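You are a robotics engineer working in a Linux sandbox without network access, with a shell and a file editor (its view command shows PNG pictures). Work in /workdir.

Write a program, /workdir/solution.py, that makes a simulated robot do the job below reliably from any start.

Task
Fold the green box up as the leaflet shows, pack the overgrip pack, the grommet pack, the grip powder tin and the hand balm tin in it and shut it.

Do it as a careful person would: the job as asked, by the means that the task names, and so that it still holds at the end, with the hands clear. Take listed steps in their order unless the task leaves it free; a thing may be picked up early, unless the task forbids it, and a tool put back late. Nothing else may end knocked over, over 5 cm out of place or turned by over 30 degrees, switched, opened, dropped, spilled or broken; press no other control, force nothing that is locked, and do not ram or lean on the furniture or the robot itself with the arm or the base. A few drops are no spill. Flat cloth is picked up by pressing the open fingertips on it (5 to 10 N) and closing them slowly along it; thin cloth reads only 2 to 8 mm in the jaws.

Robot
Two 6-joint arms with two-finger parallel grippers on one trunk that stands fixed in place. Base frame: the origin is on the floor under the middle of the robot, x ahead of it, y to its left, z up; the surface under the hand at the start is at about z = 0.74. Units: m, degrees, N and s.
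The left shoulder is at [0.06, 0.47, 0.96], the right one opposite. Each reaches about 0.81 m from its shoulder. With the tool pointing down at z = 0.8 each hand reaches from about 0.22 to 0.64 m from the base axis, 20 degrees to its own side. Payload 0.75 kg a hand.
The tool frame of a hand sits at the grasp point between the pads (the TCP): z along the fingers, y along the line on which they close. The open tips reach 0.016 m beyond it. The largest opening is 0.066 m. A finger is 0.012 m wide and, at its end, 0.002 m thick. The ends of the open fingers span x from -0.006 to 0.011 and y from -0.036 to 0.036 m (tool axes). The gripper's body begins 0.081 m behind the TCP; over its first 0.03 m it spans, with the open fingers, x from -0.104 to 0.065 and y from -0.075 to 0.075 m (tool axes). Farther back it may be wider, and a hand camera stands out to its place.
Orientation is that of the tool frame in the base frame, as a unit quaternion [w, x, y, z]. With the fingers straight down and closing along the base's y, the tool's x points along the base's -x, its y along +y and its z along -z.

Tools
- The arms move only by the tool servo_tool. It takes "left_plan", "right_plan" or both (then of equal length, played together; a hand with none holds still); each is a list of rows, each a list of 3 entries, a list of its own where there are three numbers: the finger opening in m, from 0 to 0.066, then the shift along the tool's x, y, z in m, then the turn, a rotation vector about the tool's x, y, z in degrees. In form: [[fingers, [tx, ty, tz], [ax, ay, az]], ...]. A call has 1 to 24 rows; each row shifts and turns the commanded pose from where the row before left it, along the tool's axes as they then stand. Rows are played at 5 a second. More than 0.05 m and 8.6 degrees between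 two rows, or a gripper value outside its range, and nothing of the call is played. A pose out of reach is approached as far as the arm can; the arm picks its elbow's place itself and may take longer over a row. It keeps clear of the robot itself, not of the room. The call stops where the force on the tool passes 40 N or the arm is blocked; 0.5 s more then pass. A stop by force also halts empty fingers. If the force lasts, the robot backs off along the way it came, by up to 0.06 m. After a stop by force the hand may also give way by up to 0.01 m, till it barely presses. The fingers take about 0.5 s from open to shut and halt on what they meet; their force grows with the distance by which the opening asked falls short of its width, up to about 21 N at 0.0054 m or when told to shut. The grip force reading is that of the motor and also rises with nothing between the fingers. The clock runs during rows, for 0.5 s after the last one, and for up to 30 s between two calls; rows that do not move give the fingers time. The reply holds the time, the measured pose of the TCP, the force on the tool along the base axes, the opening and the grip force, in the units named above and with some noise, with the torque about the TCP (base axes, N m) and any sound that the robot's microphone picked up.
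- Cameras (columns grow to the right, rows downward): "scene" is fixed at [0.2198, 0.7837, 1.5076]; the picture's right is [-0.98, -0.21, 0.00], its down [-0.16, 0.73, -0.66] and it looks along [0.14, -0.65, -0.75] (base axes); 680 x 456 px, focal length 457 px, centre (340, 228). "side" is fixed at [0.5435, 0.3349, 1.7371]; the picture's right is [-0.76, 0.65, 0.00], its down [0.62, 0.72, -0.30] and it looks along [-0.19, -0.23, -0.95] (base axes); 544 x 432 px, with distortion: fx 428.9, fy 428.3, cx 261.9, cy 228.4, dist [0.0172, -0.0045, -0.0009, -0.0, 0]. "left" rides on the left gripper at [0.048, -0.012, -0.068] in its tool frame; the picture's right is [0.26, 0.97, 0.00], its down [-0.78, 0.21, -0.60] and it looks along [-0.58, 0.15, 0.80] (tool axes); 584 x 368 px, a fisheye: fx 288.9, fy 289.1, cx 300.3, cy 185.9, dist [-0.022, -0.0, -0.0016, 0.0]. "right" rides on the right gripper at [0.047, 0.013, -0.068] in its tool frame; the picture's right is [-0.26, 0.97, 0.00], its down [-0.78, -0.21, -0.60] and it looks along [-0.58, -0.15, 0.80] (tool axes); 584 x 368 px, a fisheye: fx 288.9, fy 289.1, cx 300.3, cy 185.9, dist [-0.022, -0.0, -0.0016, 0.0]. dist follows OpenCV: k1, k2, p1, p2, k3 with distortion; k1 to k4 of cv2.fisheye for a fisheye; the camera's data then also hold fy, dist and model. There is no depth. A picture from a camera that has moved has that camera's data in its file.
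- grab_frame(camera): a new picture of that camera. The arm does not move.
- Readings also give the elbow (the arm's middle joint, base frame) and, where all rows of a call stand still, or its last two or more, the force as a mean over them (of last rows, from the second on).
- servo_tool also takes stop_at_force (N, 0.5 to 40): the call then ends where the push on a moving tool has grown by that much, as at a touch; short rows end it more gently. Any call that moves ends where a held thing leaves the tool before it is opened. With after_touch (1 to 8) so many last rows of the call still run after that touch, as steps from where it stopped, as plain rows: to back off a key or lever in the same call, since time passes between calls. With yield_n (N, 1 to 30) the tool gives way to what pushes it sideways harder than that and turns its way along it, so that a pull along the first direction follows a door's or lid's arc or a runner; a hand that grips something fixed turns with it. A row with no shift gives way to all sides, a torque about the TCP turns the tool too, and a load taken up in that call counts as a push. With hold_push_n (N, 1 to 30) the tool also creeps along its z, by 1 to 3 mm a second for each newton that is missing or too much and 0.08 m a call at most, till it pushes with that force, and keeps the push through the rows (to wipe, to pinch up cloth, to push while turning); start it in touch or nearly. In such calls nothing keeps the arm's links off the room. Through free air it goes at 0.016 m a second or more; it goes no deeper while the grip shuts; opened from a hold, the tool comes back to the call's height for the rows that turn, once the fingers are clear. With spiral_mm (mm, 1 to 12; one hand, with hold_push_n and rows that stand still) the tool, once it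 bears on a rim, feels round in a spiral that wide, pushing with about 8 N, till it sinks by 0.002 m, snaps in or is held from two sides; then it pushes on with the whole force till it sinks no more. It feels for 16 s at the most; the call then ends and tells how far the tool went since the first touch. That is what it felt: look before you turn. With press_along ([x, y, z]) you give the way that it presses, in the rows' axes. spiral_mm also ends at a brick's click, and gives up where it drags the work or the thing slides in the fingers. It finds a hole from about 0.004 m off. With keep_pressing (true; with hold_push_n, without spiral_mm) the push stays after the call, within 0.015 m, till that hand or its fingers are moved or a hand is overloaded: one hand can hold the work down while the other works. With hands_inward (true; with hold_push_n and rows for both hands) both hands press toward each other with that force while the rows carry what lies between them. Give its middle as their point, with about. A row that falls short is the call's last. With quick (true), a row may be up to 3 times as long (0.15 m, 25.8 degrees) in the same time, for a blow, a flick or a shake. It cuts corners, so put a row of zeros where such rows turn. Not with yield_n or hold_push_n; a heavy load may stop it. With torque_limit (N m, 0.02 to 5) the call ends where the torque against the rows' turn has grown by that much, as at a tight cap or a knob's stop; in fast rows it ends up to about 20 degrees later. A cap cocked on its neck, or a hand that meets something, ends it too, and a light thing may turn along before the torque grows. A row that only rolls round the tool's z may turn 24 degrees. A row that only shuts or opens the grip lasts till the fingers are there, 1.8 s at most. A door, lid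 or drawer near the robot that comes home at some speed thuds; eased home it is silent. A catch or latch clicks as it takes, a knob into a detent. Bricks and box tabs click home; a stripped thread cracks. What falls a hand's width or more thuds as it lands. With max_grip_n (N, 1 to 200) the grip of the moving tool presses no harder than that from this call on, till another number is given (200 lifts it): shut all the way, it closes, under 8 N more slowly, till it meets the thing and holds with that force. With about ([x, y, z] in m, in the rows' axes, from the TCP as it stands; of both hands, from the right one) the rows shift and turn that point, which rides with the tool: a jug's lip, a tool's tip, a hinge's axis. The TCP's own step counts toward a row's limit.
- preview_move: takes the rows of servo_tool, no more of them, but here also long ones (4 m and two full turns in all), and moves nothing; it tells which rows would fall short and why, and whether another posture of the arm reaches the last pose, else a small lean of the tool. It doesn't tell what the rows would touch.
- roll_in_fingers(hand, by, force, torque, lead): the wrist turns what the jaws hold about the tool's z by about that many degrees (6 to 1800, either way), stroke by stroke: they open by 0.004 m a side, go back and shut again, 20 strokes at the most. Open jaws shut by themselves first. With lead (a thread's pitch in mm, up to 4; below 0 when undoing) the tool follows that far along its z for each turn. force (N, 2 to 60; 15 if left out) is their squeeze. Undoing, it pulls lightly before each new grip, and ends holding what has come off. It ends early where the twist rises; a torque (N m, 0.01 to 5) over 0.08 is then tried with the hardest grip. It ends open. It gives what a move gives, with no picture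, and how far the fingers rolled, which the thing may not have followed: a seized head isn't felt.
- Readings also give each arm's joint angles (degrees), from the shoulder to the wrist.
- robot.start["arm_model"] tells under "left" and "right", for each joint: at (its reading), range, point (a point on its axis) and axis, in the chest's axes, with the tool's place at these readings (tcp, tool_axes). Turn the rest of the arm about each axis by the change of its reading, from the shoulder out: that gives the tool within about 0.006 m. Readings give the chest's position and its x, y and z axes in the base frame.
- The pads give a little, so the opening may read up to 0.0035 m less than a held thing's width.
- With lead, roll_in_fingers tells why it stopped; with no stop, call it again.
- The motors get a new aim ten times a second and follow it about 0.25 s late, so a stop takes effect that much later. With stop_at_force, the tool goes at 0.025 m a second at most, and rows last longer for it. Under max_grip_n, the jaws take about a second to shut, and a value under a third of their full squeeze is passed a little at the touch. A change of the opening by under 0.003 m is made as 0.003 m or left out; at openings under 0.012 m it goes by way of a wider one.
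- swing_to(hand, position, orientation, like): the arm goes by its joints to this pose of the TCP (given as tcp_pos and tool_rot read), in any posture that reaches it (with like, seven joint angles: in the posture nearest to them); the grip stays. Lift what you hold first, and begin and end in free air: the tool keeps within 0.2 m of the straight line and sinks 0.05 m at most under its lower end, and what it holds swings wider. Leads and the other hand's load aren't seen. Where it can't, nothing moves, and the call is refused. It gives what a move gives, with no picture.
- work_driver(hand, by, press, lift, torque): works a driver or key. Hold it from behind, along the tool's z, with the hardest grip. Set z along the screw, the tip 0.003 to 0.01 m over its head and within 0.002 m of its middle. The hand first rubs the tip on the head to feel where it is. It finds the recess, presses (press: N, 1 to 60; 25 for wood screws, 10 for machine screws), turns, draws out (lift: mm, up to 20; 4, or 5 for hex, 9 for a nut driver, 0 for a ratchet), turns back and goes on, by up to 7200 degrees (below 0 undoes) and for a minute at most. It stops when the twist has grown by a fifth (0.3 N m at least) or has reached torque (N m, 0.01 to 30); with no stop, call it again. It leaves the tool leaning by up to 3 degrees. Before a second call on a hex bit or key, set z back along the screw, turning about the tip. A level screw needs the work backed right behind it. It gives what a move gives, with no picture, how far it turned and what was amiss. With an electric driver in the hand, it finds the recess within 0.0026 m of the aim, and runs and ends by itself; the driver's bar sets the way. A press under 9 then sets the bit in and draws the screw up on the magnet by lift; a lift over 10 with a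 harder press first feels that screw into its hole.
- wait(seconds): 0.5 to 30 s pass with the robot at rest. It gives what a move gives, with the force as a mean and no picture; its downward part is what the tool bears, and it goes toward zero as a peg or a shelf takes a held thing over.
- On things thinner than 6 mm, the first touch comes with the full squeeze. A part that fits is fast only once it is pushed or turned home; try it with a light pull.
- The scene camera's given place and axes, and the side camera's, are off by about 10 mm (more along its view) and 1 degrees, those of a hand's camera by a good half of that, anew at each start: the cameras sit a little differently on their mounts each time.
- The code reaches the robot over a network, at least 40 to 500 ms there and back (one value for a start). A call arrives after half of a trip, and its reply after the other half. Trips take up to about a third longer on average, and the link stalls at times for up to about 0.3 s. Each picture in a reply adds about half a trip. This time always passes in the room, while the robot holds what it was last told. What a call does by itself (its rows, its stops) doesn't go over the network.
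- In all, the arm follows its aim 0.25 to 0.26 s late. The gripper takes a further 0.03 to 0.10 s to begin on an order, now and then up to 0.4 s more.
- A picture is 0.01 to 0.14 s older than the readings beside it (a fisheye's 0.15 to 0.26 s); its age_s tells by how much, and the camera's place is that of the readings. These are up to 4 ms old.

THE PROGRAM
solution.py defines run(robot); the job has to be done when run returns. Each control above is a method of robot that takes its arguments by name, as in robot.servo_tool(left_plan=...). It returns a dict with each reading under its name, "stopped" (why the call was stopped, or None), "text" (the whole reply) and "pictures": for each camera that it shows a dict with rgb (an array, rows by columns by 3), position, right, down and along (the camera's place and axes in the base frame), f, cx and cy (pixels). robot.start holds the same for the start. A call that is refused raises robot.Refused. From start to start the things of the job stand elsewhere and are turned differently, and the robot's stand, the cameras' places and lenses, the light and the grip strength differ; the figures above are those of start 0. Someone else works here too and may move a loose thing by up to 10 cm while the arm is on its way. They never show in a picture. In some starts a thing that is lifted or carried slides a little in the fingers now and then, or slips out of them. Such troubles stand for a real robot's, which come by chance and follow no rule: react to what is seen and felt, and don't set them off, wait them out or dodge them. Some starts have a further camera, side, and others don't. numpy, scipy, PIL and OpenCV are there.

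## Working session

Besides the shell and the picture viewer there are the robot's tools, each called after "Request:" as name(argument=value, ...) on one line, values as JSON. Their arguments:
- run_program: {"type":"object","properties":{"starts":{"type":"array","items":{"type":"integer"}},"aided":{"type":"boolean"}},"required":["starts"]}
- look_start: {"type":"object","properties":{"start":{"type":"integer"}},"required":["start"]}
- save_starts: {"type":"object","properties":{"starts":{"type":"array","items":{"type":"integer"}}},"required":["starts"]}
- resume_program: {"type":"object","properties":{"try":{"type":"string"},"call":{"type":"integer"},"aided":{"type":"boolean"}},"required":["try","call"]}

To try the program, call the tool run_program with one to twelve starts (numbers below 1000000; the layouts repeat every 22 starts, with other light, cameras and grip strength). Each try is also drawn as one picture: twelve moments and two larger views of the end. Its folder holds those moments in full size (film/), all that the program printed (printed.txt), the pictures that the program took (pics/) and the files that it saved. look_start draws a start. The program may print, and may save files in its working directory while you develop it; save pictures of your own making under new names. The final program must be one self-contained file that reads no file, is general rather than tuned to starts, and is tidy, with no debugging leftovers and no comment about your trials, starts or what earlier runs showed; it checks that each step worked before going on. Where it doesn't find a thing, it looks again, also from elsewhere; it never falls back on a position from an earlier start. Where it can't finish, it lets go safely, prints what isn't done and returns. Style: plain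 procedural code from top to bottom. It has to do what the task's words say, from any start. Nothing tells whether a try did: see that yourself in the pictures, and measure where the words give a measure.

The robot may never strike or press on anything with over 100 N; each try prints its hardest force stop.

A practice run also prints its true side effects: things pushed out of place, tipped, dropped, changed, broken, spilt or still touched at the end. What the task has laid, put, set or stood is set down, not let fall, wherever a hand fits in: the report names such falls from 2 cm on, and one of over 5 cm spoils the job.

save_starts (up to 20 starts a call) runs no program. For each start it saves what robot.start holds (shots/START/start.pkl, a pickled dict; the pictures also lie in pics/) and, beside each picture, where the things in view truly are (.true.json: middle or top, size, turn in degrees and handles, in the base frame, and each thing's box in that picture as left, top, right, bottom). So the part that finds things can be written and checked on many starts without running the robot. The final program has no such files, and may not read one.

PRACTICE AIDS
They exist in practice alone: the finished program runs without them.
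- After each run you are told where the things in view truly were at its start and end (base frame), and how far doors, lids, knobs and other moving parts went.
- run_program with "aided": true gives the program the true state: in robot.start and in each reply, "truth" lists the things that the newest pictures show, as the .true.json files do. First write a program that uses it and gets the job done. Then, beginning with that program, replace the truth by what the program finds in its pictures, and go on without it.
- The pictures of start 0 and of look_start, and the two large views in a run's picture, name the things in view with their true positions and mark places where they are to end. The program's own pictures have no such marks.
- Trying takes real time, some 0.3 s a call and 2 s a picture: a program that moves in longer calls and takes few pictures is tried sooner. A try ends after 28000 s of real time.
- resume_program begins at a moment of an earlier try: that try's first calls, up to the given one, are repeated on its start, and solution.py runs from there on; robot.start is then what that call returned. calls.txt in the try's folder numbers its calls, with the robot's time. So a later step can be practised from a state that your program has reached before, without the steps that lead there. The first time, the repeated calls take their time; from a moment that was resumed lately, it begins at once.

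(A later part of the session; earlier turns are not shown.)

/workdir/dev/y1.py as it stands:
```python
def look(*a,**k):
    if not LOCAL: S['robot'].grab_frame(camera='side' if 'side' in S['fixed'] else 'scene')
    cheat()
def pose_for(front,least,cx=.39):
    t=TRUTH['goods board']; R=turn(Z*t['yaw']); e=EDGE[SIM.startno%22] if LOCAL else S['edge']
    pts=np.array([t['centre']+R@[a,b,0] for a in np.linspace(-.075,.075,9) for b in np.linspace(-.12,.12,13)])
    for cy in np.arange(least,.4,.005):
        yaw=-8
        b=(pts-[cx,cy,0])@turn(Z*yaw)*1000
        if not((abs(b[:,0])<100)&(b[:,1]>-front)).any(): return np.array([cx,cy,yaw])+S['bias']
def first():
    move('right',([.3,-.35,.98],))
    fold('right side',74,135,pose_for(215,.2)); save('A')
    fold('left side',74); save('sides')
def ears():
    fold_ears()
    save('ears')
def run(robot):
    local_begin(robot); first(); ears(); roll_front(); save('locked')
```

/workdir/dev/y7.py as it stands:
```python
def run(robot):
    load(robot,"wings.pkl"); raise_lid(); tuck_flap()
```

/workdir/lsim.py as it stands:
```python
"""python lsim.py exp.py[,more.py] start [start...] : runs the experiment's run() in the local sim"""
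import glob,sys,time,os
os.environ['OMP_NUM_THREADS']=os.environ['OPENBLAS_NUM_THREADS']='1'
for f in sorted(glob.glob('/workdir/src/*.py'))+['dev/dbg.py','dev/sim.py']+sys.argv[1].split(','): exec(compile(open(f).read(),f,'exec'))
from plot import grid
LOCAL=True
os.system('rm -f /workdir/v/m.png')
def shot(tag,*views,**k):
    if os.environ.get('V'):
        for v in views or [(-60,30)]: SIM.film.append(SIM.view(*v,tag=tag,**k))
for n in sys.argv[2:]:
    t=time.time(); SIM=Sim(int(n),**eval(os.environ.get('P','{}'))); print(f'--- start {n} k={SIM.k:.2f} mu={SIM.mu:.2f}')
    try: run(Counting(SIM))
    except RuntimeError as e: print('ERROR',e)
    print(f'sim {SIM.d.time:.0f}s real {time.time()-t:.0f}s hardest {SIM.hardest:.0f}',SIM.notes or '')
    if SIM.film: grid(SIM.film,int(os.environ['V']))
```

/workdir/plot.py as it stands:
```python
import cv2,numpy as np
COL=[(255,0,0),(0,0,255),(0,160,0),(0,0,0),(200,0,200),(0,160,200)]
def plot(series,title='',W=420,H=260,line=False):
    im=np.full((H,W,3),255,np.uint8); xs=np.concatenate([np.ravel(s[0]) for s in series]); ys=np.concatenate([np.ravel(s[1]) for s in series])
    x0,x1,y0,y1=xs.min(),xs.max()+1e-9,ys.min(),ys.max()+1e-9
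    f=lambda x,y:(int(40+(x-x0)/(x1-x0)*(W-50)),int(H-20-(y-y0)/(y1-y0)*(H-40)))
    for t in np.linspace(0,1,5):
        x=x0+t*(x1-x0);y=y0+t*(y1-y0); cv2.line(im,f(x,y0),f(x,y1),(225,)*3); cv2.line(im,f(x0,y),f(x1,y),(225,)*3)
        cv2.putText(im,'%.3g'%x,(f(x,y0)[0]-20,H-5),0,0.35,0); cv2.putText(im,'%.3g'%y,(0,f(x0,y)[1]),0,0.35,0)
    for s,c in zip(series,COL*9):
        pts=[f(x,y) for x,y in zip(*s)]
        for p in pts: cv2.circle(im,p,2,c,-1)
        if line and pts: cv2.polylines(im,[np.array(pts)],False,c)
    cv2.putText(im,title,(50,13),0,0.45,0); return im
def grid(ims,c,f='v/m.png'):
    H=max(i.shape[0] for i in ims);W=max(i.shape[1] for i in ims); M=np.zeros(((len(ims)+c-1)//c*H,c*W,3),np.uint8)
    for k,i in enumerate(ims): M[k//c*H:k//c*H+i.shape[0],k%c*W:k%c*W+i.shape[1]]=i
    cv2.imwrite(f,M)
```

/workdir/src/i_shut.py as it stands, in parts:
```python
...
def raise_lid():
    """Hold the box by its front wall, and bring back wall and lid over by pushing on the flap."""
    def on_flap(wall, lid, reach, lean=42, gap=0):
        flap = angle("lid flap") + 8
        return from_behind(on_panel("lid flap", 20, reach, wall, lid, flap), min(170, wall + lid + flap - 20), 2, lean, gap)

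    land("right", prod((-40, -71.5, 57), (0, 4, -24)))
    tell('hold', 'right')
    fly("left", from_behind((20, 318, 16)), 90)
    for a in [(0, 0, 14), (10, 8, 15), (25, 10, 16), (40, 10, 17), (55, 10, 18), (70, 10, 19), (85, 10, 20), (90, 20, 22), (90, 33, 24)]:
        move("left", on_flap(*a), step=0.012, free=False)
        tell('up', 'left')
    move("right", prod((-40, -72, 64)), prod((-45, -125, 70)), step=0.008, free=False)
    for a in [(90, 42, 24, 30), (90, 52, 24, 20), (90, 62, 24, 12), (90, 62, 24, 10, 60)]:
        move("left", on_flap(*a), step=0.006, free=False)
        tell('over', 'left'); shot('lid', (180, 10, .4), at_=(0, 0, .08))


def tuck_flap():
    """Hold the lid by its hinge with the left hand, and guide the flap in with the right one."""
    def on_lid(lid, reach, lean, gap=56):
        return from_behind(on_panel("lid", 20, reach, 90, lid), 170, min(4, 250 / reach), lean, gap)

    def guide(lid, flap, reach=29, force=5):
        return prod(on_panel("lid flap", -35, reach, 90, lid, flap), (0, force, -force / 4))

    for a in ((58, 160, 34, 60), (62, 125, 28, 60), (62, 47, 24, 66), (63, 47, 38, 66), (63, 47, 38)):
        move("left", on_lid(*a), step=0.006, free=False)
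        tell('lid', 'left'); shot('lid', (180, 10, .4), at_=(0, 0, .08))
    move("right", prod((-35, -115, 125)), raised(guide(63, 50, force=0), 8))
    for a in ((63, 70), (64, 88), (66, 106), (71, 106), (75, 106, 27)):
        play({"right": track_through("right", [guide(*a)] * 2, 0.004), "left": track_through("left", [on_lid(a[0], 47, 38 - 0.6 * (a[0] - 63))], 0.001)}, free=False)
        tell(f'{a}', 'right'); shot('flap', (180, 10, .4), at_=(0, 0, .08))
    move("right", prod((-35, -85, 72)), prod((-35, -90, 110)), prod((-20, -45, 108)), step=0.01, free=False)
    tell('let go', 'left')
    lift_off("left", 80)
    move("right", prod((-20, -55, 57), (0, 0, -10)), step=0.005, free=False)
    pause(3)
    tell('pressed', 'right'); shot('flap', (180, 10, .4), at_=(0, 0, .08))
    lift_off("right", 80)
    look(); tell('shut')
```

```bash
cd /workdir; python - <<'E'
s=open('src/i_shut.py').read()
s=s.replace("(40, 10, 17), (55, 10, 18), (70, 10, 19), (85, 10, 20), (90, 20, 22), (90, 33, 24)]","(40, 10, 17, 42, 30), (55, 10, 18, 42, 60), (70, 10, 19, 40, 60), (85, 10, 20, 36, 60), (90, 20, 21, 32, 60), (90, 33, 22, 28, 60)]")
s=s.replace("[(90, 42, 24, 30), (90, 52, 24, 20), (90, 62, 24, 12), (90, 62, 24, 10, 60)]","[(90, 42, 22, 24, 60), (90, 52, 22, 20, 60)]")
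s=s.replace("(58, 160, 34, 60), (62, 125, 28, 60)","(58, 162, 32, 60), (62, 150, 32, 60), (62, 125, 28, 60)")
open('src/i_shut.py','w').write(s)
E
V=5 python lsim.py dev/y1.py,dev/y7.py 0 | ./flt 160 | tail -19
```

```text
[380] up: B=90 Lid=17 Fl=71 |l miss -0,-1,-0 g60/0 |L-1/Fl:2 B/LBE:1 B/RBE:1 
[382] up: Lid=30 |l miss -0,-1,-0 g60/0 |L-1/Fl:2 
[386] over: Lid=39 Fl=68 |l miss -0,-1,1 g60/1 |L1/Lid:2 L-1/Fl:1 
[388] over: Lid=53 Fl=60 |l miss -1,-1,-0 g60/0 |L1/Lid:2 B/LBE:1 
[389] lid: y=103 |l miss -0,-0,0 g60/0 |L1/Lid:2 B/LBE:1 B/RBE:1 
[391] lid: Lid=59 Fl=59 y=102 |l miss 1,-0,1 g60/1 |L1/Lid:3 B/LBE:1 B/RBE:1 
[393] lid: |l miss -0,-1,0 g60/0 |L-1/Lid:2 
[397] lid: B=89 Lid=48 y=95 yaw=-4 |l miss 0,1,-1 g66/0 |L-1/Lid:3 
[398] lid: B=67 Lid=32 x=358 y=53 yaw=-2 |l miss -3,1,-3 g66/0 |board/F:1 L-1/Lid:1 !!{'board/front wall': (1.4)} 
[400] lid: |l miss -2,1,-5 g56/0 |board/F:2 L-1/Lid:2 !!{'board/front wall': (1.8)} 
[404] (63, 70): |r miss -4,5,0 g-2/16 |board/F:2 L-1/Lid:2 !!{'board/front wall': (1.9)} 
[405] (64, 88): B=69 |r miss -5,5,1 g-2/16 |board/F:2 L-1/Lid:2 !!{'board/front wall': (1.9)} 
[407] (66, 106): |r miss -3,5,1 g-2/16 |board/F:2 L-1/Lid:2 !!{'board/front wall': (3.5)} 
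[409] (71, 106): B=70 |r miss -4,4,1 g-2/16 |board/F:2 L-1/Lid:2 !!{'board/front wall': (2.3)} 
[410] (75, 106, 27): B=72 |r miss -5,5,2 g-2/16 |board/F:2 L-1/Lid:3 !!{'board/front wall': (2.2)} 
[413] let go: |l miss 0,0,-1 g56/0 |board/F:2 L-1/Lid:2 !!{'board/front wall': (2.2)} 
[422] pressed: B=58 Lid=30 tilt=9 |r miss -4,-8,-16 g-2/16 | !!{'board/front wall': (1.6), 'lid flap/right palm': (0.1), 'left lid wing/right fisheye': (0.3)} 
[424] shut: !!{'board/front wall': (0.4)} 
sim 424s real 10s hardest 43 
```

```bash
cd /workdir && ls && wc -l src/*.py dev/*.py
```

```text
dev
flt
last
layouts.pkl
lsim.py
mk
mont.py
off.py
out
pics
plot.py
poses1.pkl
runs
shots
solution.py
src
st
start0
summ.py
t1.py
t10.py
t11.py
t12.py
t13.py
t14.py
t15.py
t16.py
t17.py
t18.py
t19.py
t2.py
t20.py
t3.py
t4.py
t5.py
t6.py
t7.py
t8.py
t9.py
v
   86 src/a_geom.py
  209 src/b_arm.py
   81 src/c_box.py
  193 src/d_see.py
   66 src/e_util.py
  180 src/f_fold.py
   62 src/g_lock.py
   50 src/i_shut.py
   40 dev/base.py
   34 dev/cam.py
   56 dev/dbg.py
   46 dev/e2.py
   39 dev/e3.py
   24 dev/outline.py
    3 dev/r0.py
    5 dev/r1.py
    3 dev/r2.py
   23 dev/r3.py
  147 dev/sim.py
    4 dev/t.py
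   16 dev/x1.py
   14 dev/x2.py
   23 dev/x3.py
   21 dev/x_prim.py
    9 dev/y0.py
   19 dev/y1.py
    2 dev/y2.py
    5 dev/y3.py
   13 dev/y4.py
    4 dev/y5.py
    2 dev/y6.py
    2 dev/y7.py
   28 dev/z1.py
    5 dev/z1l.py
 1514 total
```

```bash
cd /workdir && cat src/a_geom.py src/b_arm.py src/c_box.py
```

```text
import re
from contextlib import suppress

import cv2
import numpy as np
from scipy.ndimage import gaussian_filter1d

X, Y, Z = np.eye(3)
TABLE = 0.74
HANDS = ("left", "right")
OPEN = 0.066
DOWN = np.diag([-1.0, 1.0, -1.0])

# What the program knows at the moment: readings, commands and estimates.
S = {}


# ---------------------------------------------------------------- geometry

def turn(vector):
    """Rotation matrix of a rotation vector in degrees."""
    return cv2.Rodrigues(np.radians(np.asarray(vector, float)))[0]


def turn_of(R):
    """Rotation vector, in degrees, of a rotation matrix."""
    skew = np.array([R[2, 1] - R[1, 2], R[0, 2] - R[2, 0], R[1, 0] - R[0, 1]]) / 2
    if np.trace(R) > 2.999999:
        return np.degrees(skew)
    return np.degrees(cv2.Rodrigues(R)[0].ravel())


def unit(v):
    v = np.asarray(v, float)
    return v / (np.linalg.norm(v, axis=-1, keepdims=True) + 1e-12)


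def sin(angle):
    return np.sin(np.radians(angle))


def cos(angle):
    return np.cos(np.radians(angle))


def atan(y, x):
    return np.degrees(np.arctan2(y, x))


def wrap(angle, period=360.0):
    return (angle + period / 2) % period - period / 2


def given_pose(pic):
    """The camera's place and axes as the picture states them."""
    u, _, vt = np.linalg.svd(np.array([pic["right"], pic["down"], pic["along"]], float).T)
    return np.array(pic["position"], float), u @ vt


def project(pic, pose, points):
    """Pixels at which a camera at this pose sees the points."""
    x, y, z = np.moveaxis((np.asarray(points) - pose[0]) @ pose[1], -1, 0)
    k = pic.get("dist")
    if pic.get("model") == "fisheye":
        r = np.hypot(x, y) + 1e-12
        t = np.arctan2(r, z)
        t2 = np.minimum(t, 1.5) ** 2
        scale = t * (1 + t2 * (k[0] + t2 * (k[1] + t2 * (k[2] + t2 * k[3])))) / r
        u, v = x * scale, y * scale
    else:
        u, v = x / np.maximum(z, 1e-4), y / np.maximum(z, 1e-4)
        if k is not None:
            r2 = np.minimum(u * u + v * v, 2.0)
            scale = 1 + r2 * (k[0] + r2 * (k[1] + r2 * k[4]))
            du = 2 * k[2] * u * v + k[3] * (r2 + 2 * u * u)
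            dv = 2 * k[3] * u * v + k[2] * (r2 + 2 * v * v)
            u, v = u * scale + du * (r2 < 2), v * scale + dv * (r2 < 2)
    return np.stack([pic["cx"] + pic["f"] * u, pic["cy"] + pic.get("fy", pic["f"]) * v], -1)


def sample(image, pixels):
    """The image's values at a grid of pixel positions; black outside it."""
    at = np.clip(pixels, -9, 9999).astype(np.float32)
    return cv2.remap(image.astype(np.float32), at[..., 0], at[..., 1], cv2.INTER_LINEAR)


# ---------------------------------------------------------------- the arms

SHOULDER = {"left": np.array([0.06, 0.47, 0.96]), "right": np.array([0.06, -0.47, 0.96])}
UPPER, FORE, WRIST, CRANK = 0.3058, 0.300, 0.1997, 11.22
TIP = np.array([0.004, 0.0, 0.0153])          # middle of the shut fingers' end, tool axes
STICK = np.array([0.17, 0.28, 0.42, 0.1, 0.155, 0.165])    # degrees a joint trails by friction
RUB = np.array([0.0, 0.092, 0.0, 0.0, 0.0, 0.0])           # and more, per N m of weight
SAG = np.array([0.0, 0.16, 0.089, 0.67, 0.36, 0.0])        # degrees per N m of weight
GIVE = np.array([0.37, 0.24, 0.19, 0.5, 0.43, 1.5])         # degrees per N m of push


class Setback(RuntimeError):
    """A step went wrong in a way that another attempt may mend."""


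def joint_frames(q):
    """Elbow and wrist (from the shoulder), the joints' axes, and the tool's axes."""
    waist = turn(Z * q[0])
    fore = waist @ turn(Y * (q[1] + q[2]))
    roll = fore @ turn(Z * q[3])
    R = roll @ turn(Y * q[4]) @ turn(Z * q[5])
    elbow = waist @ [sin(q[1] + CRANK), 0, cos(q[1] + CRANK)] * UPPER
    axes = np.array([Z, waist[:, 1], waist[:, 1], fore[:, 2], roll[:, 1], R[:, 2]])
    return elbow, elbow + fore[:, 2] * FORE, axes, R


def forward(hand, q):
    _, wrist, _, R = joint_frames(q)
    return SHOULDER[hand] + wrist + R[:, 2] * WRIST, R


def inverse(hand, p, R):
    """Joint angles for a tool pose; beyond reach the elbow's angle runs out of its range."""
    wrist = p - WRIST * R[:, 2] - SHOULDER[hand]
    span = np.linalg.norm(wrist)
    d = min(span, UPPER + FORE - 1e-4)
    heading, slope = atan(wrist[1], wrist[0]), atan(np.hypot(*wrist[:2]), wrist[2])
    a = np.degrees(np.arccos((UPPER ** 2 + d * d - FORE ** 2) / (2 * UPPER * d)))
    b = np.degrees(np.arccos((FORE ** 2 + d * d - UPPER ** 2) / (2 * FORE * d)))
    W = (turn(Z * heading) @ turn(Y * (slope + b))).T @ R
    return np.array([heading, slope - a - CRANK, a + b + CRANK - 1000 * (span - d),
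                     atan(W[1, 2], W[0, 2]), atan(np.hypot(*W[:2, 2]), W[2, 2]), atan(W[2, 1], -W[2, 0])])


def jacobian(q):
    """Tool shift (m) and turn (degrees) for one degree of each joint."""
    elbow, wrist, axes, R = joint_frames(q)
    levers = wrist + R[:, 2] * WRIST - np.array([0 * Z, 0 * Z, elbow, wrist, wrist, wrist])
    return np.vstack([np.radians(np.cross(axes, levers).T), axes.T])


def weight_on(q):
    """Rough torque of the arm's own weight on each joint."""
    elbow, wrist, axes, R = joint_frames(q)
    hand = 0.85 * R @ [-0.01, 0, 0.085]
    fore = hand + 1.27 * (wrist - elbow)
    whole = fore + 2.13 * elbow
    return (np.cross([whole, whole, fore, hand, hand, hand], -9.81 * Z) * axes).sum(1)


def true_pose(hand, q, x=None):
    """Where the tool really is at these joint readings, by the calibration."""
    c = (S["x"] if x is None else x)[PART[hand]]
    p, R = forward(hand, q + c[:6] + c[6:12] * weight_on(q))
    stand = turn(c[15:18])
    return SHOULDER[hand] + stand @ (p - SHOULDER[hand]) + c[12:15], stand @ R


def joints_for(hand, p, R):
    """The joint readings at which the tool really is at this pose."""
    c = S["x"][PART[hand]]
    stand = turn(c[15:18])
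    q = inverse(hand, SHOULDER[hand] + stand.T @ (p - c[12:15] - SHOULDER[hand]), stand.T @ R)
    return q - c[:6] - c[6:12] * weight_on(q)


def room(hand, aim):
    """Degrees by which an aim stays inside the comfortable range of the joints."""
    tip, axes, _, push = aim
    q = joints_for(hand, tip - axes @ TIP, axes)
    q = q + GIVE * np.degrees(jacobian(q)[:3].T @ push)
    return min(68 - q[1], q[2] - 23, 170 - q[2], q[4] - 8, 121 - q[4], 110 - abs(q[3]), 168 - abs(q[5]))


def take_readings(reply):
    S["reply"] = reply
    S["clicks"] = S.get("clicks", 0) + "".join(re.findall(r"heard:.*", reply["text"])).count("click")
    for hand, side in zip(HANDS, (-1, 1)):
        q = np.delete(reply[hand + "_joint angles"], 2) * np.array([side, 1, 1, side, 1, side])
        J = jacobian(q)[:3] * 400
        miss = (reply[hand + "_tcp_pos"] - forward(hand, q)[0]) * 400
        S[hand]["q"] = q + np.linalg.solve(J.T @ J + np.eye(6), J.T @ miss)
        S[hand]["opening"] = reply[hand + "_opening"]


def tip_pose(hand):
    """Measured place of the fingers' end, and the tool's axes."""
    p, R = true_pose(hand, S[hand]["q"])
    return p + R @ TIP, R


def restart_command(hand, rise, doubt):
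    """Take the measured pose, raised a little, as the commanded one."""
    arm = S[hand]
    p, R = forward(hand, arm["q"])
    arm["command"] = (p + rise * Z, R)
    arm["doubt"] = np.diag([doubt] * 3 + [100 * doubt] * 3) ** 2
    arm["aim"] = (*tip_pose(hand), arm["aim"][2] if "aim" in arm else OPEN, np.zeros(3))
    arm["aim_q"] = arm["q"]
    arm["lead"] = np.zeros(6)


def trim_command(hand):
    """Learn from a free move where the commanded pose really stands."""
    arm = S[hand]
    J = jacobian(arm["q"])
    noise = J @ np.diag([0.05, 0.08, 0.08, 0.1, 0.1, 0.1]) ** 2 @ J.T + np.diag([7e-4] * 3 + [0.2] * 3) ** 2
    doubt = arm["doubt"] + np.diag([2e-4] * 3 + [0.02] * 3) ** 2
    (p, R), (p0, R0) = forward(hand, arm["q"]), forward(hand, arm["aim_q"])
    miss = np.r_[p - p0, turn_of(R @ R0.T)]
    noise *= max(1.0, miss @ np.linalg.solve(doubt + noise, miss) / 12)
    gain = doubt @ np.linalg.inv(doubt + noise)
    shift = gain @ miss
    arm["doubt"] = doubt - gain @ doubt
    arm["command"] = (arm["command"][0] + shift[:3], turn(shift[3:]) @ arm["command"][1])


def swing(hand, tip, axes):
    """Swing an arm through free air to a pose, after which its command is known exactly."""
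    p = np.asarray(tip) - axes @ TIP
    spin = turn_of(axes)
    half = np.linalg.norm(spin) / 2
    take_readings(S["robot"].swing_to(hand=hand, position=p.tolist(), orientation=[cos(half), *unit(spin) * sin(half)]))
    restart_command(hand, 0.0, 0.0005)
    S[hand]["command"] = (p, turn(spin))


def between(a, b, t):
    """The aim (tip, axes, opening, push) a part t of the way from a to b."""
    return (a[0] + t * (b[0] - a[0]), a[1] @ turn(t * turn_of(a[1].T @ b[1])),
            a[2] + t * (b[2] - a[2]), a[3] + t * (b[3] - a[3]))


def row_for(hand, aim):
    """The servo row that takes the hand to an aim, ahead of friction, sag and the wanted push."""
    arm = S[hand]
    tip, axes, opening, push = aim
    q = joints_for(hand, tip - axes @ TIP, axes)
    torque = np.degrees(jacobian(q)[:3].T @ push)
    growth = np.degrees(jacobian(q)[:3].T @ (push - arm["aim"][3]))
    arm["lead"] = np.clip(arm["lead"] + (q - arm["aim_q"] + 0.2 * GIVE * growth) / 0.08, -1, 1)
    weight = weight_on(q) + [0, 1.2, 0, 0, 0, 0]
    friction = STICK + RUB * np.maximum(0, weight - 0.8 * torque)
    p, R = forward(hand, q + friction * arm["lead"] - SAG * weight + GIVE * torque)
    p0, R0 = arm["command"]
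    shift, spin = R0.T @ (p - p0), turn_of(R0.T @ R)
    shift /= max(1.0, np.linalg.norm(shift) / 0.049)
    spin /= max(1.0, np.linalg.norm(spin) / 8.5)
    arm["doubt"] = arm["doubt"] + np.linalg.norm(shift) * np.diag([0.004] * 3 + [0.3] * 3) ** 2
    arm.update(command=(p0 + R0 @ shift, R0 @ turn(spin)), aim=aim, aim_q=q)
    return [float(np.clip(opening, 0, OPEN)), shift.tolist(), spin.tolist()]


def play(tracks, free=True, **options):
    """Take the hands through their aims, one a row."""
    for hand, track in tracks.items():
        if min(room(hand, aim) for aim in track) < -3:
            tell_reach(hand, track)
            raise Setback(f"the {hand} hand does not reach")
    first, count = 0, max(map(len, tracks.values()))
    while first < count:
        rows = range(first, min(count, first + 24))
        plans = {hand + "_plan": [row_for(hand, track[min(i, len(track) - 1)]) for i in rows]
                 for hand, track in tracks.items()}
        take_readings(S["robot"].servo_tool(**plans, **options))
        stopped = S["reply"]["stopped"] or "out of reach" * ("out of reach" in S["reply"]["text"])
        first += 24
        if stopped:
            parted = re.search(r"row (\d+).*held thing", stopped)
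            for hand in tracks:
                restart_command(hand, 0.006 if parted else 0.0, 0.006)
            tell('STOP')
            if not parted:
                raise Setback(stopped)
            first = rows[0] + int(parted[1])
    if free:
        for hand in tracks:
            trim_command(hand)


def track_through(hand, aims, step):
    """Rows' aims along straight lines through the given ones; what an aim leaves out stays."""
    last, track = S[hand]["aim"], []
    for aim in aims:
        aim = tuple(old if new is None else np.asarray(new, float)
                    for old, new in zip(last, (*aim, None, None, None)))
        count = int(max(np.linalg.norm(aim[0] - last[0]) / step,
                        np.linalg.norm(turn_of(last[1].T @ aim[1])) / 7)) + 1
        track += [between(last, aim, (i + 1) / count) for i in range(count)]
        last = aim
    return track


def move(hand, *aims, step=0.025, free=True, **options):
    """Move one hand through aims: (tip, axes, opening, push)."""
    track = track_through(hand, aims, step)
    play({hand: track + track[-1:]}, free, **options)


# ---------------------------------------------------------------- the box

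# The flat blank in mm: x across it, y from the front wall to the lid, the floor's middle at 0.
# A panel: its parent, a point on its crease, the crease's axis, and its outline (anticlockwise).
def both_sides(half):
    return half + [(-x, y) for x, y in half[::-1]]


def mirrored(outline, sx, sy):
    return [(sx * x, sy * y) for x, y in outline[::sx * sy]]


SIDE = [(86.5, -73.3), (139.7, -73.3), (139.7, 73.3), (86.5, 73.3)]
EAR = [(137.8, 73.3), (137.8, 113), (128.3, 133.2), (89.5, 133.2), (89.5, 73.3)]
WING = [(82.5, 135.7), (94, 139.6), (104.4, 148.6), (112.9, 159.4), (120.3, 171.8), (127.2, 186),
        (127.2, 249), (82.5, 266.2)]
PANELS = {
    "floor": (None, (0, 0), Z, both_sides([(86.5, -76.5), (86.5, 76.5)])),
    "front wall": ("floor", (0, -76.5), -X, both_sides([(86, -129.5), (86, -76.5)])),
    "wall top": ("front wall", (0, -129.5), -X, both_sides([(83.7, -136.3), (83.7, -129.5)])),
    "inner wall": ("wall top", (0, -136.3), -X, both_sides([(81, -188.3), (83.7, -136.3)])),
    "back wall": ("floor", (0, 76.5), X, both_sides([(86, 76.5), (86, 129.4)])),
    "lid": ("back wall", (0, 129.4), X, both_sides([(82.5, 129.4), (82.5, 272.5)])),
    "lid flap": ("lid", (0, 272.5), X, both_sides([(77.4, 272.5), (65.7, 317.6)])),
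}
for flank, sx in (("left", -1), ("right", 1)):
    PANELS[flank + " side"] = ("floor", (86.5 * sx, 0), -sx * Y, mirrored(SIDE, sx, 1))
    PANELS[flank + " front ear"] = (flank + " side", (0, -73.3), -X, mirrored(EAR, sx, -1))
    PANELS[flank + " back ear"] = (flank + " side", (0, 73.3), X, mirrored(EAR, sx, 1))
    PANELS[flank + " lid wing"] = ("lid", (82.5 * sx, 0), -sx * Y, mirrored(WING, sx, 1))
CREASES = list(PANELS)[1:]
CARD = 0.003

# The estimate S["x"], with covariance S["P"]: the box's x, y and heading, its creases' angles, for
# each arm its joints' offsets and give, its stand and its camera's mount, and the fixed cameras.
PART = {"box": slice(0, 3), "creases": slice(3, 17), "left": slice(17, 41), "right": slice(41, 65),
        "scene": slice(65, 71), "side": slice(71, 77), "jitter": slice(77, 83)}
INDEX = {name: 3 + i for i, name in enumerate(CREASES)}
ARM_DOUBT = ([1.5] * 6 + [1e-4, 0.04, 0.08, 0.3, 0.3, 1e-4] + [0.004] * 3 + [0.4] * 3
             + [0.005] * 3 + [0.4] * 3)
CAMERA_DOUBT = [0.012] * 3 + [1.0] * 3
JITTER = [0.0005] * 3 + [0.1] * 3


def box_axes():
    return turn(Z * S["x"][2])


def at(x, y, z):
    """Base-frame place of a point given in mm in the box's axes, z from the table."""
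    return np.r_[S["x"][:2], TABLE] + box_axes() @ [x, y, z] / 1000


def in_box(point):
    return (np.asarray(point) - at(0, 0, 0)) @ box_axes() * 1000


def angle(crease):
    return S["x"][INDEX[crease]]


def panel_frames(x):
    """For each panel the (origin, axes) that take points of the flat blank to the base frame."""
    frames = {"floor": (np.array([x[0], x[1], TABLE + CARD / 2]), turn(Z * x[2]))}
    for name in CREASES:
        parent, point, axis, _ = PANELS[name]
        origin, R = frames[parent]
        pivot = np.r_[point, 0] / 1000
        folded = R @ turn(axis * x[INDEX[name]])
        frames[name] = (origin + R @ pivot - folded @ pivot, folded)
    return frames


def loosen(index, doubt, value=None):
    """Admit that parts of the estimate may have changed."""
    index = np.arange(len(S["x"]))[index]
    S["P"][index, index] += np.square(doubt)
    if value is not None:
        S["x"][index] = value
```

```bash
cd /workdir && cat src/d_see.py src/e_util.py
```

```text
# ---------------------------------------------------------------- seeing

def rim_points():
    """Points along the panels' cut edges: panel's number, place in the flat blank, outward way."""
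    rims = []
    for number, (name, (_, _, _, outline)) in enumerate(PANELS.items()):
        corners = np.array(outline, float)
        for a, b in zip(corners, np.roll(corners, -1, 0)):
            length = np.linalg.norm(b - a)
            out = np.array([b[1] - a[1], a[0] - b[0]]) / length
            for t in np.linspace(3 / length, 1 - 3 / length, int(length / 4)):
                p = a + t * (b - a)
                if name == "inner wall" and out[1] < -0.9 and 28 < abs(p[0]) < 68:
                    if not 34 < abs(p[0]) < 62:
                        continue
                    p = p + 3 * out
                beyond = tuple(p + 0.5 * out)
                if all(cv2.pointPolygonTest(np.float32(o), beyond, False) < 0 for _, _, _, o in PANELS.values()):
                    rims.append((number, np.r_[p, 0] / 1000, np.r_[out, 0]))
    return [np.array(column) for column in zip(*rims)]


RIM_PANEL, RIM_AT, RIM_OUT = rim_points()


def mount(hand, x):
    """The hand camera's place and axes in the tool frame."""
    p, R = S[hand]["mount"]
    c = x[PART[hand]]
    return p + c[18:21], turn(c[21:24]) @ R


def camera_pose(pic, x=None):
    x = S["x"] if x is None else x
    name = pic["name"]
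    if name in HANDS:
        (p, R), (mp, mR) = true_pose(name, pic["q"][name], x), mount(name, x)
        p, R, c = p + R @ mp, R @ mR, x[PART["jitter"]]
    else:
        (p, R), c = given_pose(pic), x[PART[name]]
    return p + c[:3], turn(c[3:]) @ R


def tagged(pic, name):
    return dict(pic, name=name, q={hand: S[hand]["q"] for hand in HANDS},
                opening={hand: S[hand]["opening"] for hand in HANDS})


def picture(name):
    if name in HANDS:
        take_readings(S["robot"].wait(seconds=0.5))
    return tagged(S["robot"].grab_frame(camera=name)["pictures"][name], name)


def greenness(rgb):
    return (rgb[..., 1] - np.maximum(rgb[..., 0], rgb[..., 2] * 0.95)) / (rgb[..., 1] + rgb[..., 0] + 10.0)


def cross_cuts(pic, pose, points, along, out, reach):
    """Colours across edges, every half pixel from inside out, and pixels moved per metre of the point."""
    uv = project(pic, pose, points)
    slopes = np.stack([project(pic, pose, points + 1e-5 * e) - uv for e in np.eye(3)], -1) / 1e-5
    normal = unit(np.einsum("nij,nj->ni", slopes, along))[:, ::-1] * [1, -1]
    normal *= np.where(np.einsum("ni,nij,nj->n", normal, slopes, out) < 0, -1, 1)[:, None]
    steps = np.arange(-reach - 5, reach + 5.1, 0.5)
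    colours = sample(pic["rgb"], uv[:, None] + normal[:, None] * steps[:, None])
    return colours, np.einsum("ni,nij->nj", normal, slopes)


def strongest(rise, allowed, least):
    """Offset, in pixels, of the best allowed peak in each cut, and whether there is one."""
    middle = rise.shape[1] // 2
    offsets = (np.arange(rise.shape[1]) - middle) / 2
    before, after = np.roll(rise, 1, 1), np.roll(rise, -1, 1)
    peaks = allowed & (rise >= before) & (rise >= after) & (rise > least) & (abs(offsets) <= offsets[-1] - 5)
    best = (np.arange(len(rise)), (rise * peaks / (1 + 2 * (offsets / offsets[-1]) ** 2)).argmax(1))
    fine = 0.25 * (before - after)[best] / ((before - 2 * rise + after)[best] - 1e-9)
    return offsets[best[1]] + fine, peaks[best]


def finger_edges(pic, x, reach):
    """Misses between the fingers' modelled and seen outlines, and their slopes by the estimate."""
    hand = pic["name"]
    half = pic["opening"][hand] * 500
    lines = []
    for side in (-1, 1):
        for start, way, lengths, out in (
                ((-0.8, half - 0.1, 15.3), (-0.365, 0.101, -1), np.arange(2, 56, 3), -X),
                ((8.8, half + 2.4, 15.3), (0.201, 0.428, -1), np.arange(3, 46, 3), X),
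                ((-0.8, half - 0.1, 15.3), (1, 0, 0), np.arange(2, 8.1, 1.5), Z)):
            start, way = np.array(start) * [1, side, 1], np.array(way) * [1, side, 1]
            lines += [((start + s * way) / 1000, way, out) for s in lengths]
    points, along, out = map(np.array, zip(*lines))
    pose = mount(hand, x)
    colours, pull = cross_cuts(pic, pose, points, along, out, reach)
    light = colours[..., 1]
    allowed = (np.roll(light, 8, 1) < 80) & (np.roll(light, -8, 1) > 65)
    miss, found = strongest(gaussian_filter1d(light, 1.5, axis=1, order=1), allowed, 3)
    H = np.zeros((len(points), len(x)))
    H[:, PART[hand]][:, 18:] = -np.c_[pull, np.radians(np.cross(points - pose[0], pull))]
    return miss[found], H[found]


def camera_slopes(pic, x):
    """Shift and turn of the camera for a change in each part of the estimate."""
    p, R = camera_pose(pic, x)
    slopes = np.zeros((6, len(x)))
    for i in np.r_[PART[pic["name"]], PART["jitter"]]:
        p1, R1 = camera_pose(pic, x + 1e-4 * (np.arange(len(x)) == i))
        slopes[:, i] = np.r_[p1 - p, turn_of(R1 @ R.T)] / 1e-4
    return slopes


def box_edges(pic, x, reach):
    """Misses between the card's modelled and seen edges, and their slopes by the estimate."""
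    pose, frames = camera_pose(pic, x), panel_frames(x)
    origins, axes = (np.array([frames[name][i] for name in PANELS])[RIM_PANEL] for i in (0, 1))
    points = origins + np.einsum("nij,nj->ni", axes, RIM_AT)
    out = np.einsum("nij,nj->ni", axes, RIM_OUT)
    sight = unit(pose[0] - points)
    face = axes[:, :, 2] * np.sign((axes[:, :, 2] * sight).sum(1))[:, None]
    points = points - face * CARD / 2 * np.sign((out * sight).sum(1))[:, None]
    colours, pull = cross_cuts(pic, pose, points, np.cross(out, face), out, reach)
    green = greenness(colours)
    allowed = (np.roll(green, 9, 1) > 0.07) & (np.roll(green, -7, 1) < 0.02) & (np.roll(colours[..., 0], -7, 1) > 80)
    miss, found = strongest(gaussian_filter1d(colours[..., 0], 1.5, axis=1, order=1), allowed, 2)
    found &= ~((abs(abs(RIM_AT[:, 0]) - 0.087) < 0.004) & (abs(RIM_AT[:, 1]) < 0.14))
    H = -np.c_[pull, np.radians(np.cross(points - pose[0], pull))] @ pic["slopes"]
    H[:, :2] = pull[:, :2]
    for number, name in enumerate(PANELS):
        on = RIM_PANEL == number
        while name:
            parent, point, axis, _ = PANELS[name]
            origin, R = frames[name]
            swing = np.cross(R @ axis, points[on] - origin - R @ np.r_[point, 0] / 1000)
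            H[on, INDEX.get(name, 2)] = np.radians((swing * pull[on]).sum(1))
            name = parent
    return miss[found], H[found]


def fit(pic, edges, reaches):
    """Correct the estimate so that modelled edges fall on seen ones; returns how many then do."""
    jitter = PART["jitter"]
    S["P"][jitter], S["P"][:, jitter] = 0, 0
    loosen(jitter, JITTER, 0)
    pic["slopes"] = camera_slopes(pic, S["x"])
    root = np.linalg.cholesky(S["P"])
    u = np.zeros(len(root))
    for reach in reaches:
        miss, H = edges(pic, S["x"] + root @ u, reach)
        H = H @ root
        wanted = miss + H @ u
        for width in (reach, reach / 2, reach / 4, reach / 5, reach / 5):
            weight = 1 / (1 + ((wanted - H @ u) / width) ** 2) / max(1, reach / 5) ** 2
            knowledge = np.eye(len(u)) + H.T @ (H * weight[:, None])
            u = np.linalg.solve(knowledge, H.T @ (weight * wanted))
    S["x"] = S["x"] + root @ u
    S["P"] = root @ np.linalg.solve(knowledge, root.T)
    return int((abs(wanted - H @ u) < 1.2).sum()), len(miss)


def find_blank(pics):
    """Rough place and heading of the flat blank, from pictures laid onto the table."""
    cell = 0.005
    gx, gy = np.meshgrid(np.arange(-0.2, 1.1, cell), np.arange(-0.9, 1.0, cell))
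    votes = np.zeros(gx.shape, np.float32)
    for pic in pics:
        rgb = sample(pic["rgb"], project(pic, camera_pose(pic), np.stack([gx, gy, 0 * gx + TABLE], -1)))
        votes += (greenness(rgb) > 0.07) * 1.0 - ((greenness(rgb) < 0.02) & (rgb[..., 0] > 110))
    best = (0, None)
    for heading in range(-180, 180, 3):
        stencil = np.zeros((141, 141), np.float32)
        for _, _, _, outline in PANELS.values():
            corners = np.array(outline) / 1000 / cell @ turn(Z * heading)[:2, :2].T + 70
            cv2.fillPoly(stencil, [np.int32(corners.round())], 1.0)
        _, score, _, (i, j) = cv2.minMaxLoc(cv2.matchTemplate(votes, stencil, cv2.TM_CCORR) / stencil.sum())
        if score > best[0]:
            best = (score, (gx[j + 70, i + 70], gy[j + 70, i + 70], heading))
    return best


def begin(robot):
    S.clear()
    S.update(robot=robot, left={}, right={}, x=np.zeros(83))
    S["P"] = np.diag([0.03, 0.03, 5] + [0.05] * 14 + ARM_DOUBT * 2 + CAMERA_DOUBT * 2 + JITTER) ** 2
    S["fixed"] = [name for name in ("scene", "side") if name in robot.start["pictures"]]
    take_readings(robot.start)
    for hand in HANDS:
        (p, R), (cp, cR) = forward(hand, S[hand]["q"]), given_pose(robot.start["pictures"][hand])
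        S[hand]["mount"] = (R.T @ (cp - p), R.T @ cR)
        restart_command(hand, 0.008, 0.008)


# ---------------------------------------------------------------- basic moves

def attitude(heading, pitch=0.0, roll=0.0, twist=0.0):
    """Tool axes: pointing down, then pitched towards a heading and rolled (fingertips to its left)."""
    return turn(Z * heading) @ turn(X * roll) @ turn(-Y * pitch) @ turn(Z * twist) @ DOWN


def bearing(hand, point):
    return atan(*(point - SHOULDER[hand])[1::-1])


def tool(lean_x, lean_y, twist=0.0):
    """Tool axes on the box: fingertips leaning towards its x and y, closing along its y but for the twist."""
    return box_axes() @ turn(X * lean_y) @ turn(-Y * lean_x) @ turn(Z * twist) @ DOWN


def finger(point, axes, side, gap, push=(0, 0, 0)):
    """The aim that puts the inner edge of one fingertip (0: the middle between both) at a point of the box."""
    return at(*point) - side * axes[:, 1] * gap / 2000, axes, gap / 1000, box_axes() @ push


def easiest(hand, aims_for, choices, spare=2):
    """The first of the choices whose aims the hand reaches with ease, else the best."""
    return max(choices, key=lambda choice: min(spare, *[room(hand, aim) for aim in aims_for(choice)]))


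def hover(hand, point, pitch=0.0, roll=0.0, twist=0.0):
    """The open hand's aim at a point, or as near to it as the arm reaches with ease."""
    heading = bearing(hand, point)

    def aim_at(shift):
        return point + shift * turn(Z * heading)[:, 0], attitude(heading, pitch, roll, twist), OPEN, 0 * Z

    return aim_at(easiest(hand, lambda shift: [aim_at(shift)], sorted(np.arange(-0.3, 0.2, 0.02), key=abs), 5))


def raised(aim, height, opening=None):
    return aim[0] + Z * height / 1000, aim[1], aim[2] if opening is None else opening / 1000, np.zeros(3)


def fly(hand, aim, height):
    """Rise to a height in mm over the table, cross to above the aim and come down to it."""
    here = S[hand]["aim"]
    up, over = (raised(a, max(0, height - in_box(a[0])[2])) for a in (here, aim))
    midway = sum(joints_for(hand, a[0] - a[1] @ TIP, a[1]) for a in (up, over)) / 2
    move(hand, up, ((up[0] + over[0]) / 2, true_pose(hand, midway)[1]), over, step=0.035)
    if over[0][2] > aim[0][2]:
        move(hand, raised(aim, 0), step=0.02)


def pause(seconds):
    take_readings(S["robot"].wait(seconds=seconds))


def lift_off(hand, height=40):
    move(hand, raised(S[hand]["aim"], 3), raised(S[hand]["aim"], height), step=0.015)


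def recover(hand):
    """After a setback: let go, draw the hand back and up, and find its command again."""
    tip, axes = tip_pose(hand)
    move(hand, (tip + 0.004 * Z, axes, OPEN, 0 * Z), (tip - 0.03 * axes[:, 2],), (tip - 0.05 * axes[:, 2] + 0.05 * Z,),
         step=0.01, free=False)
    swing(hand, *tip_pose(hand))
```

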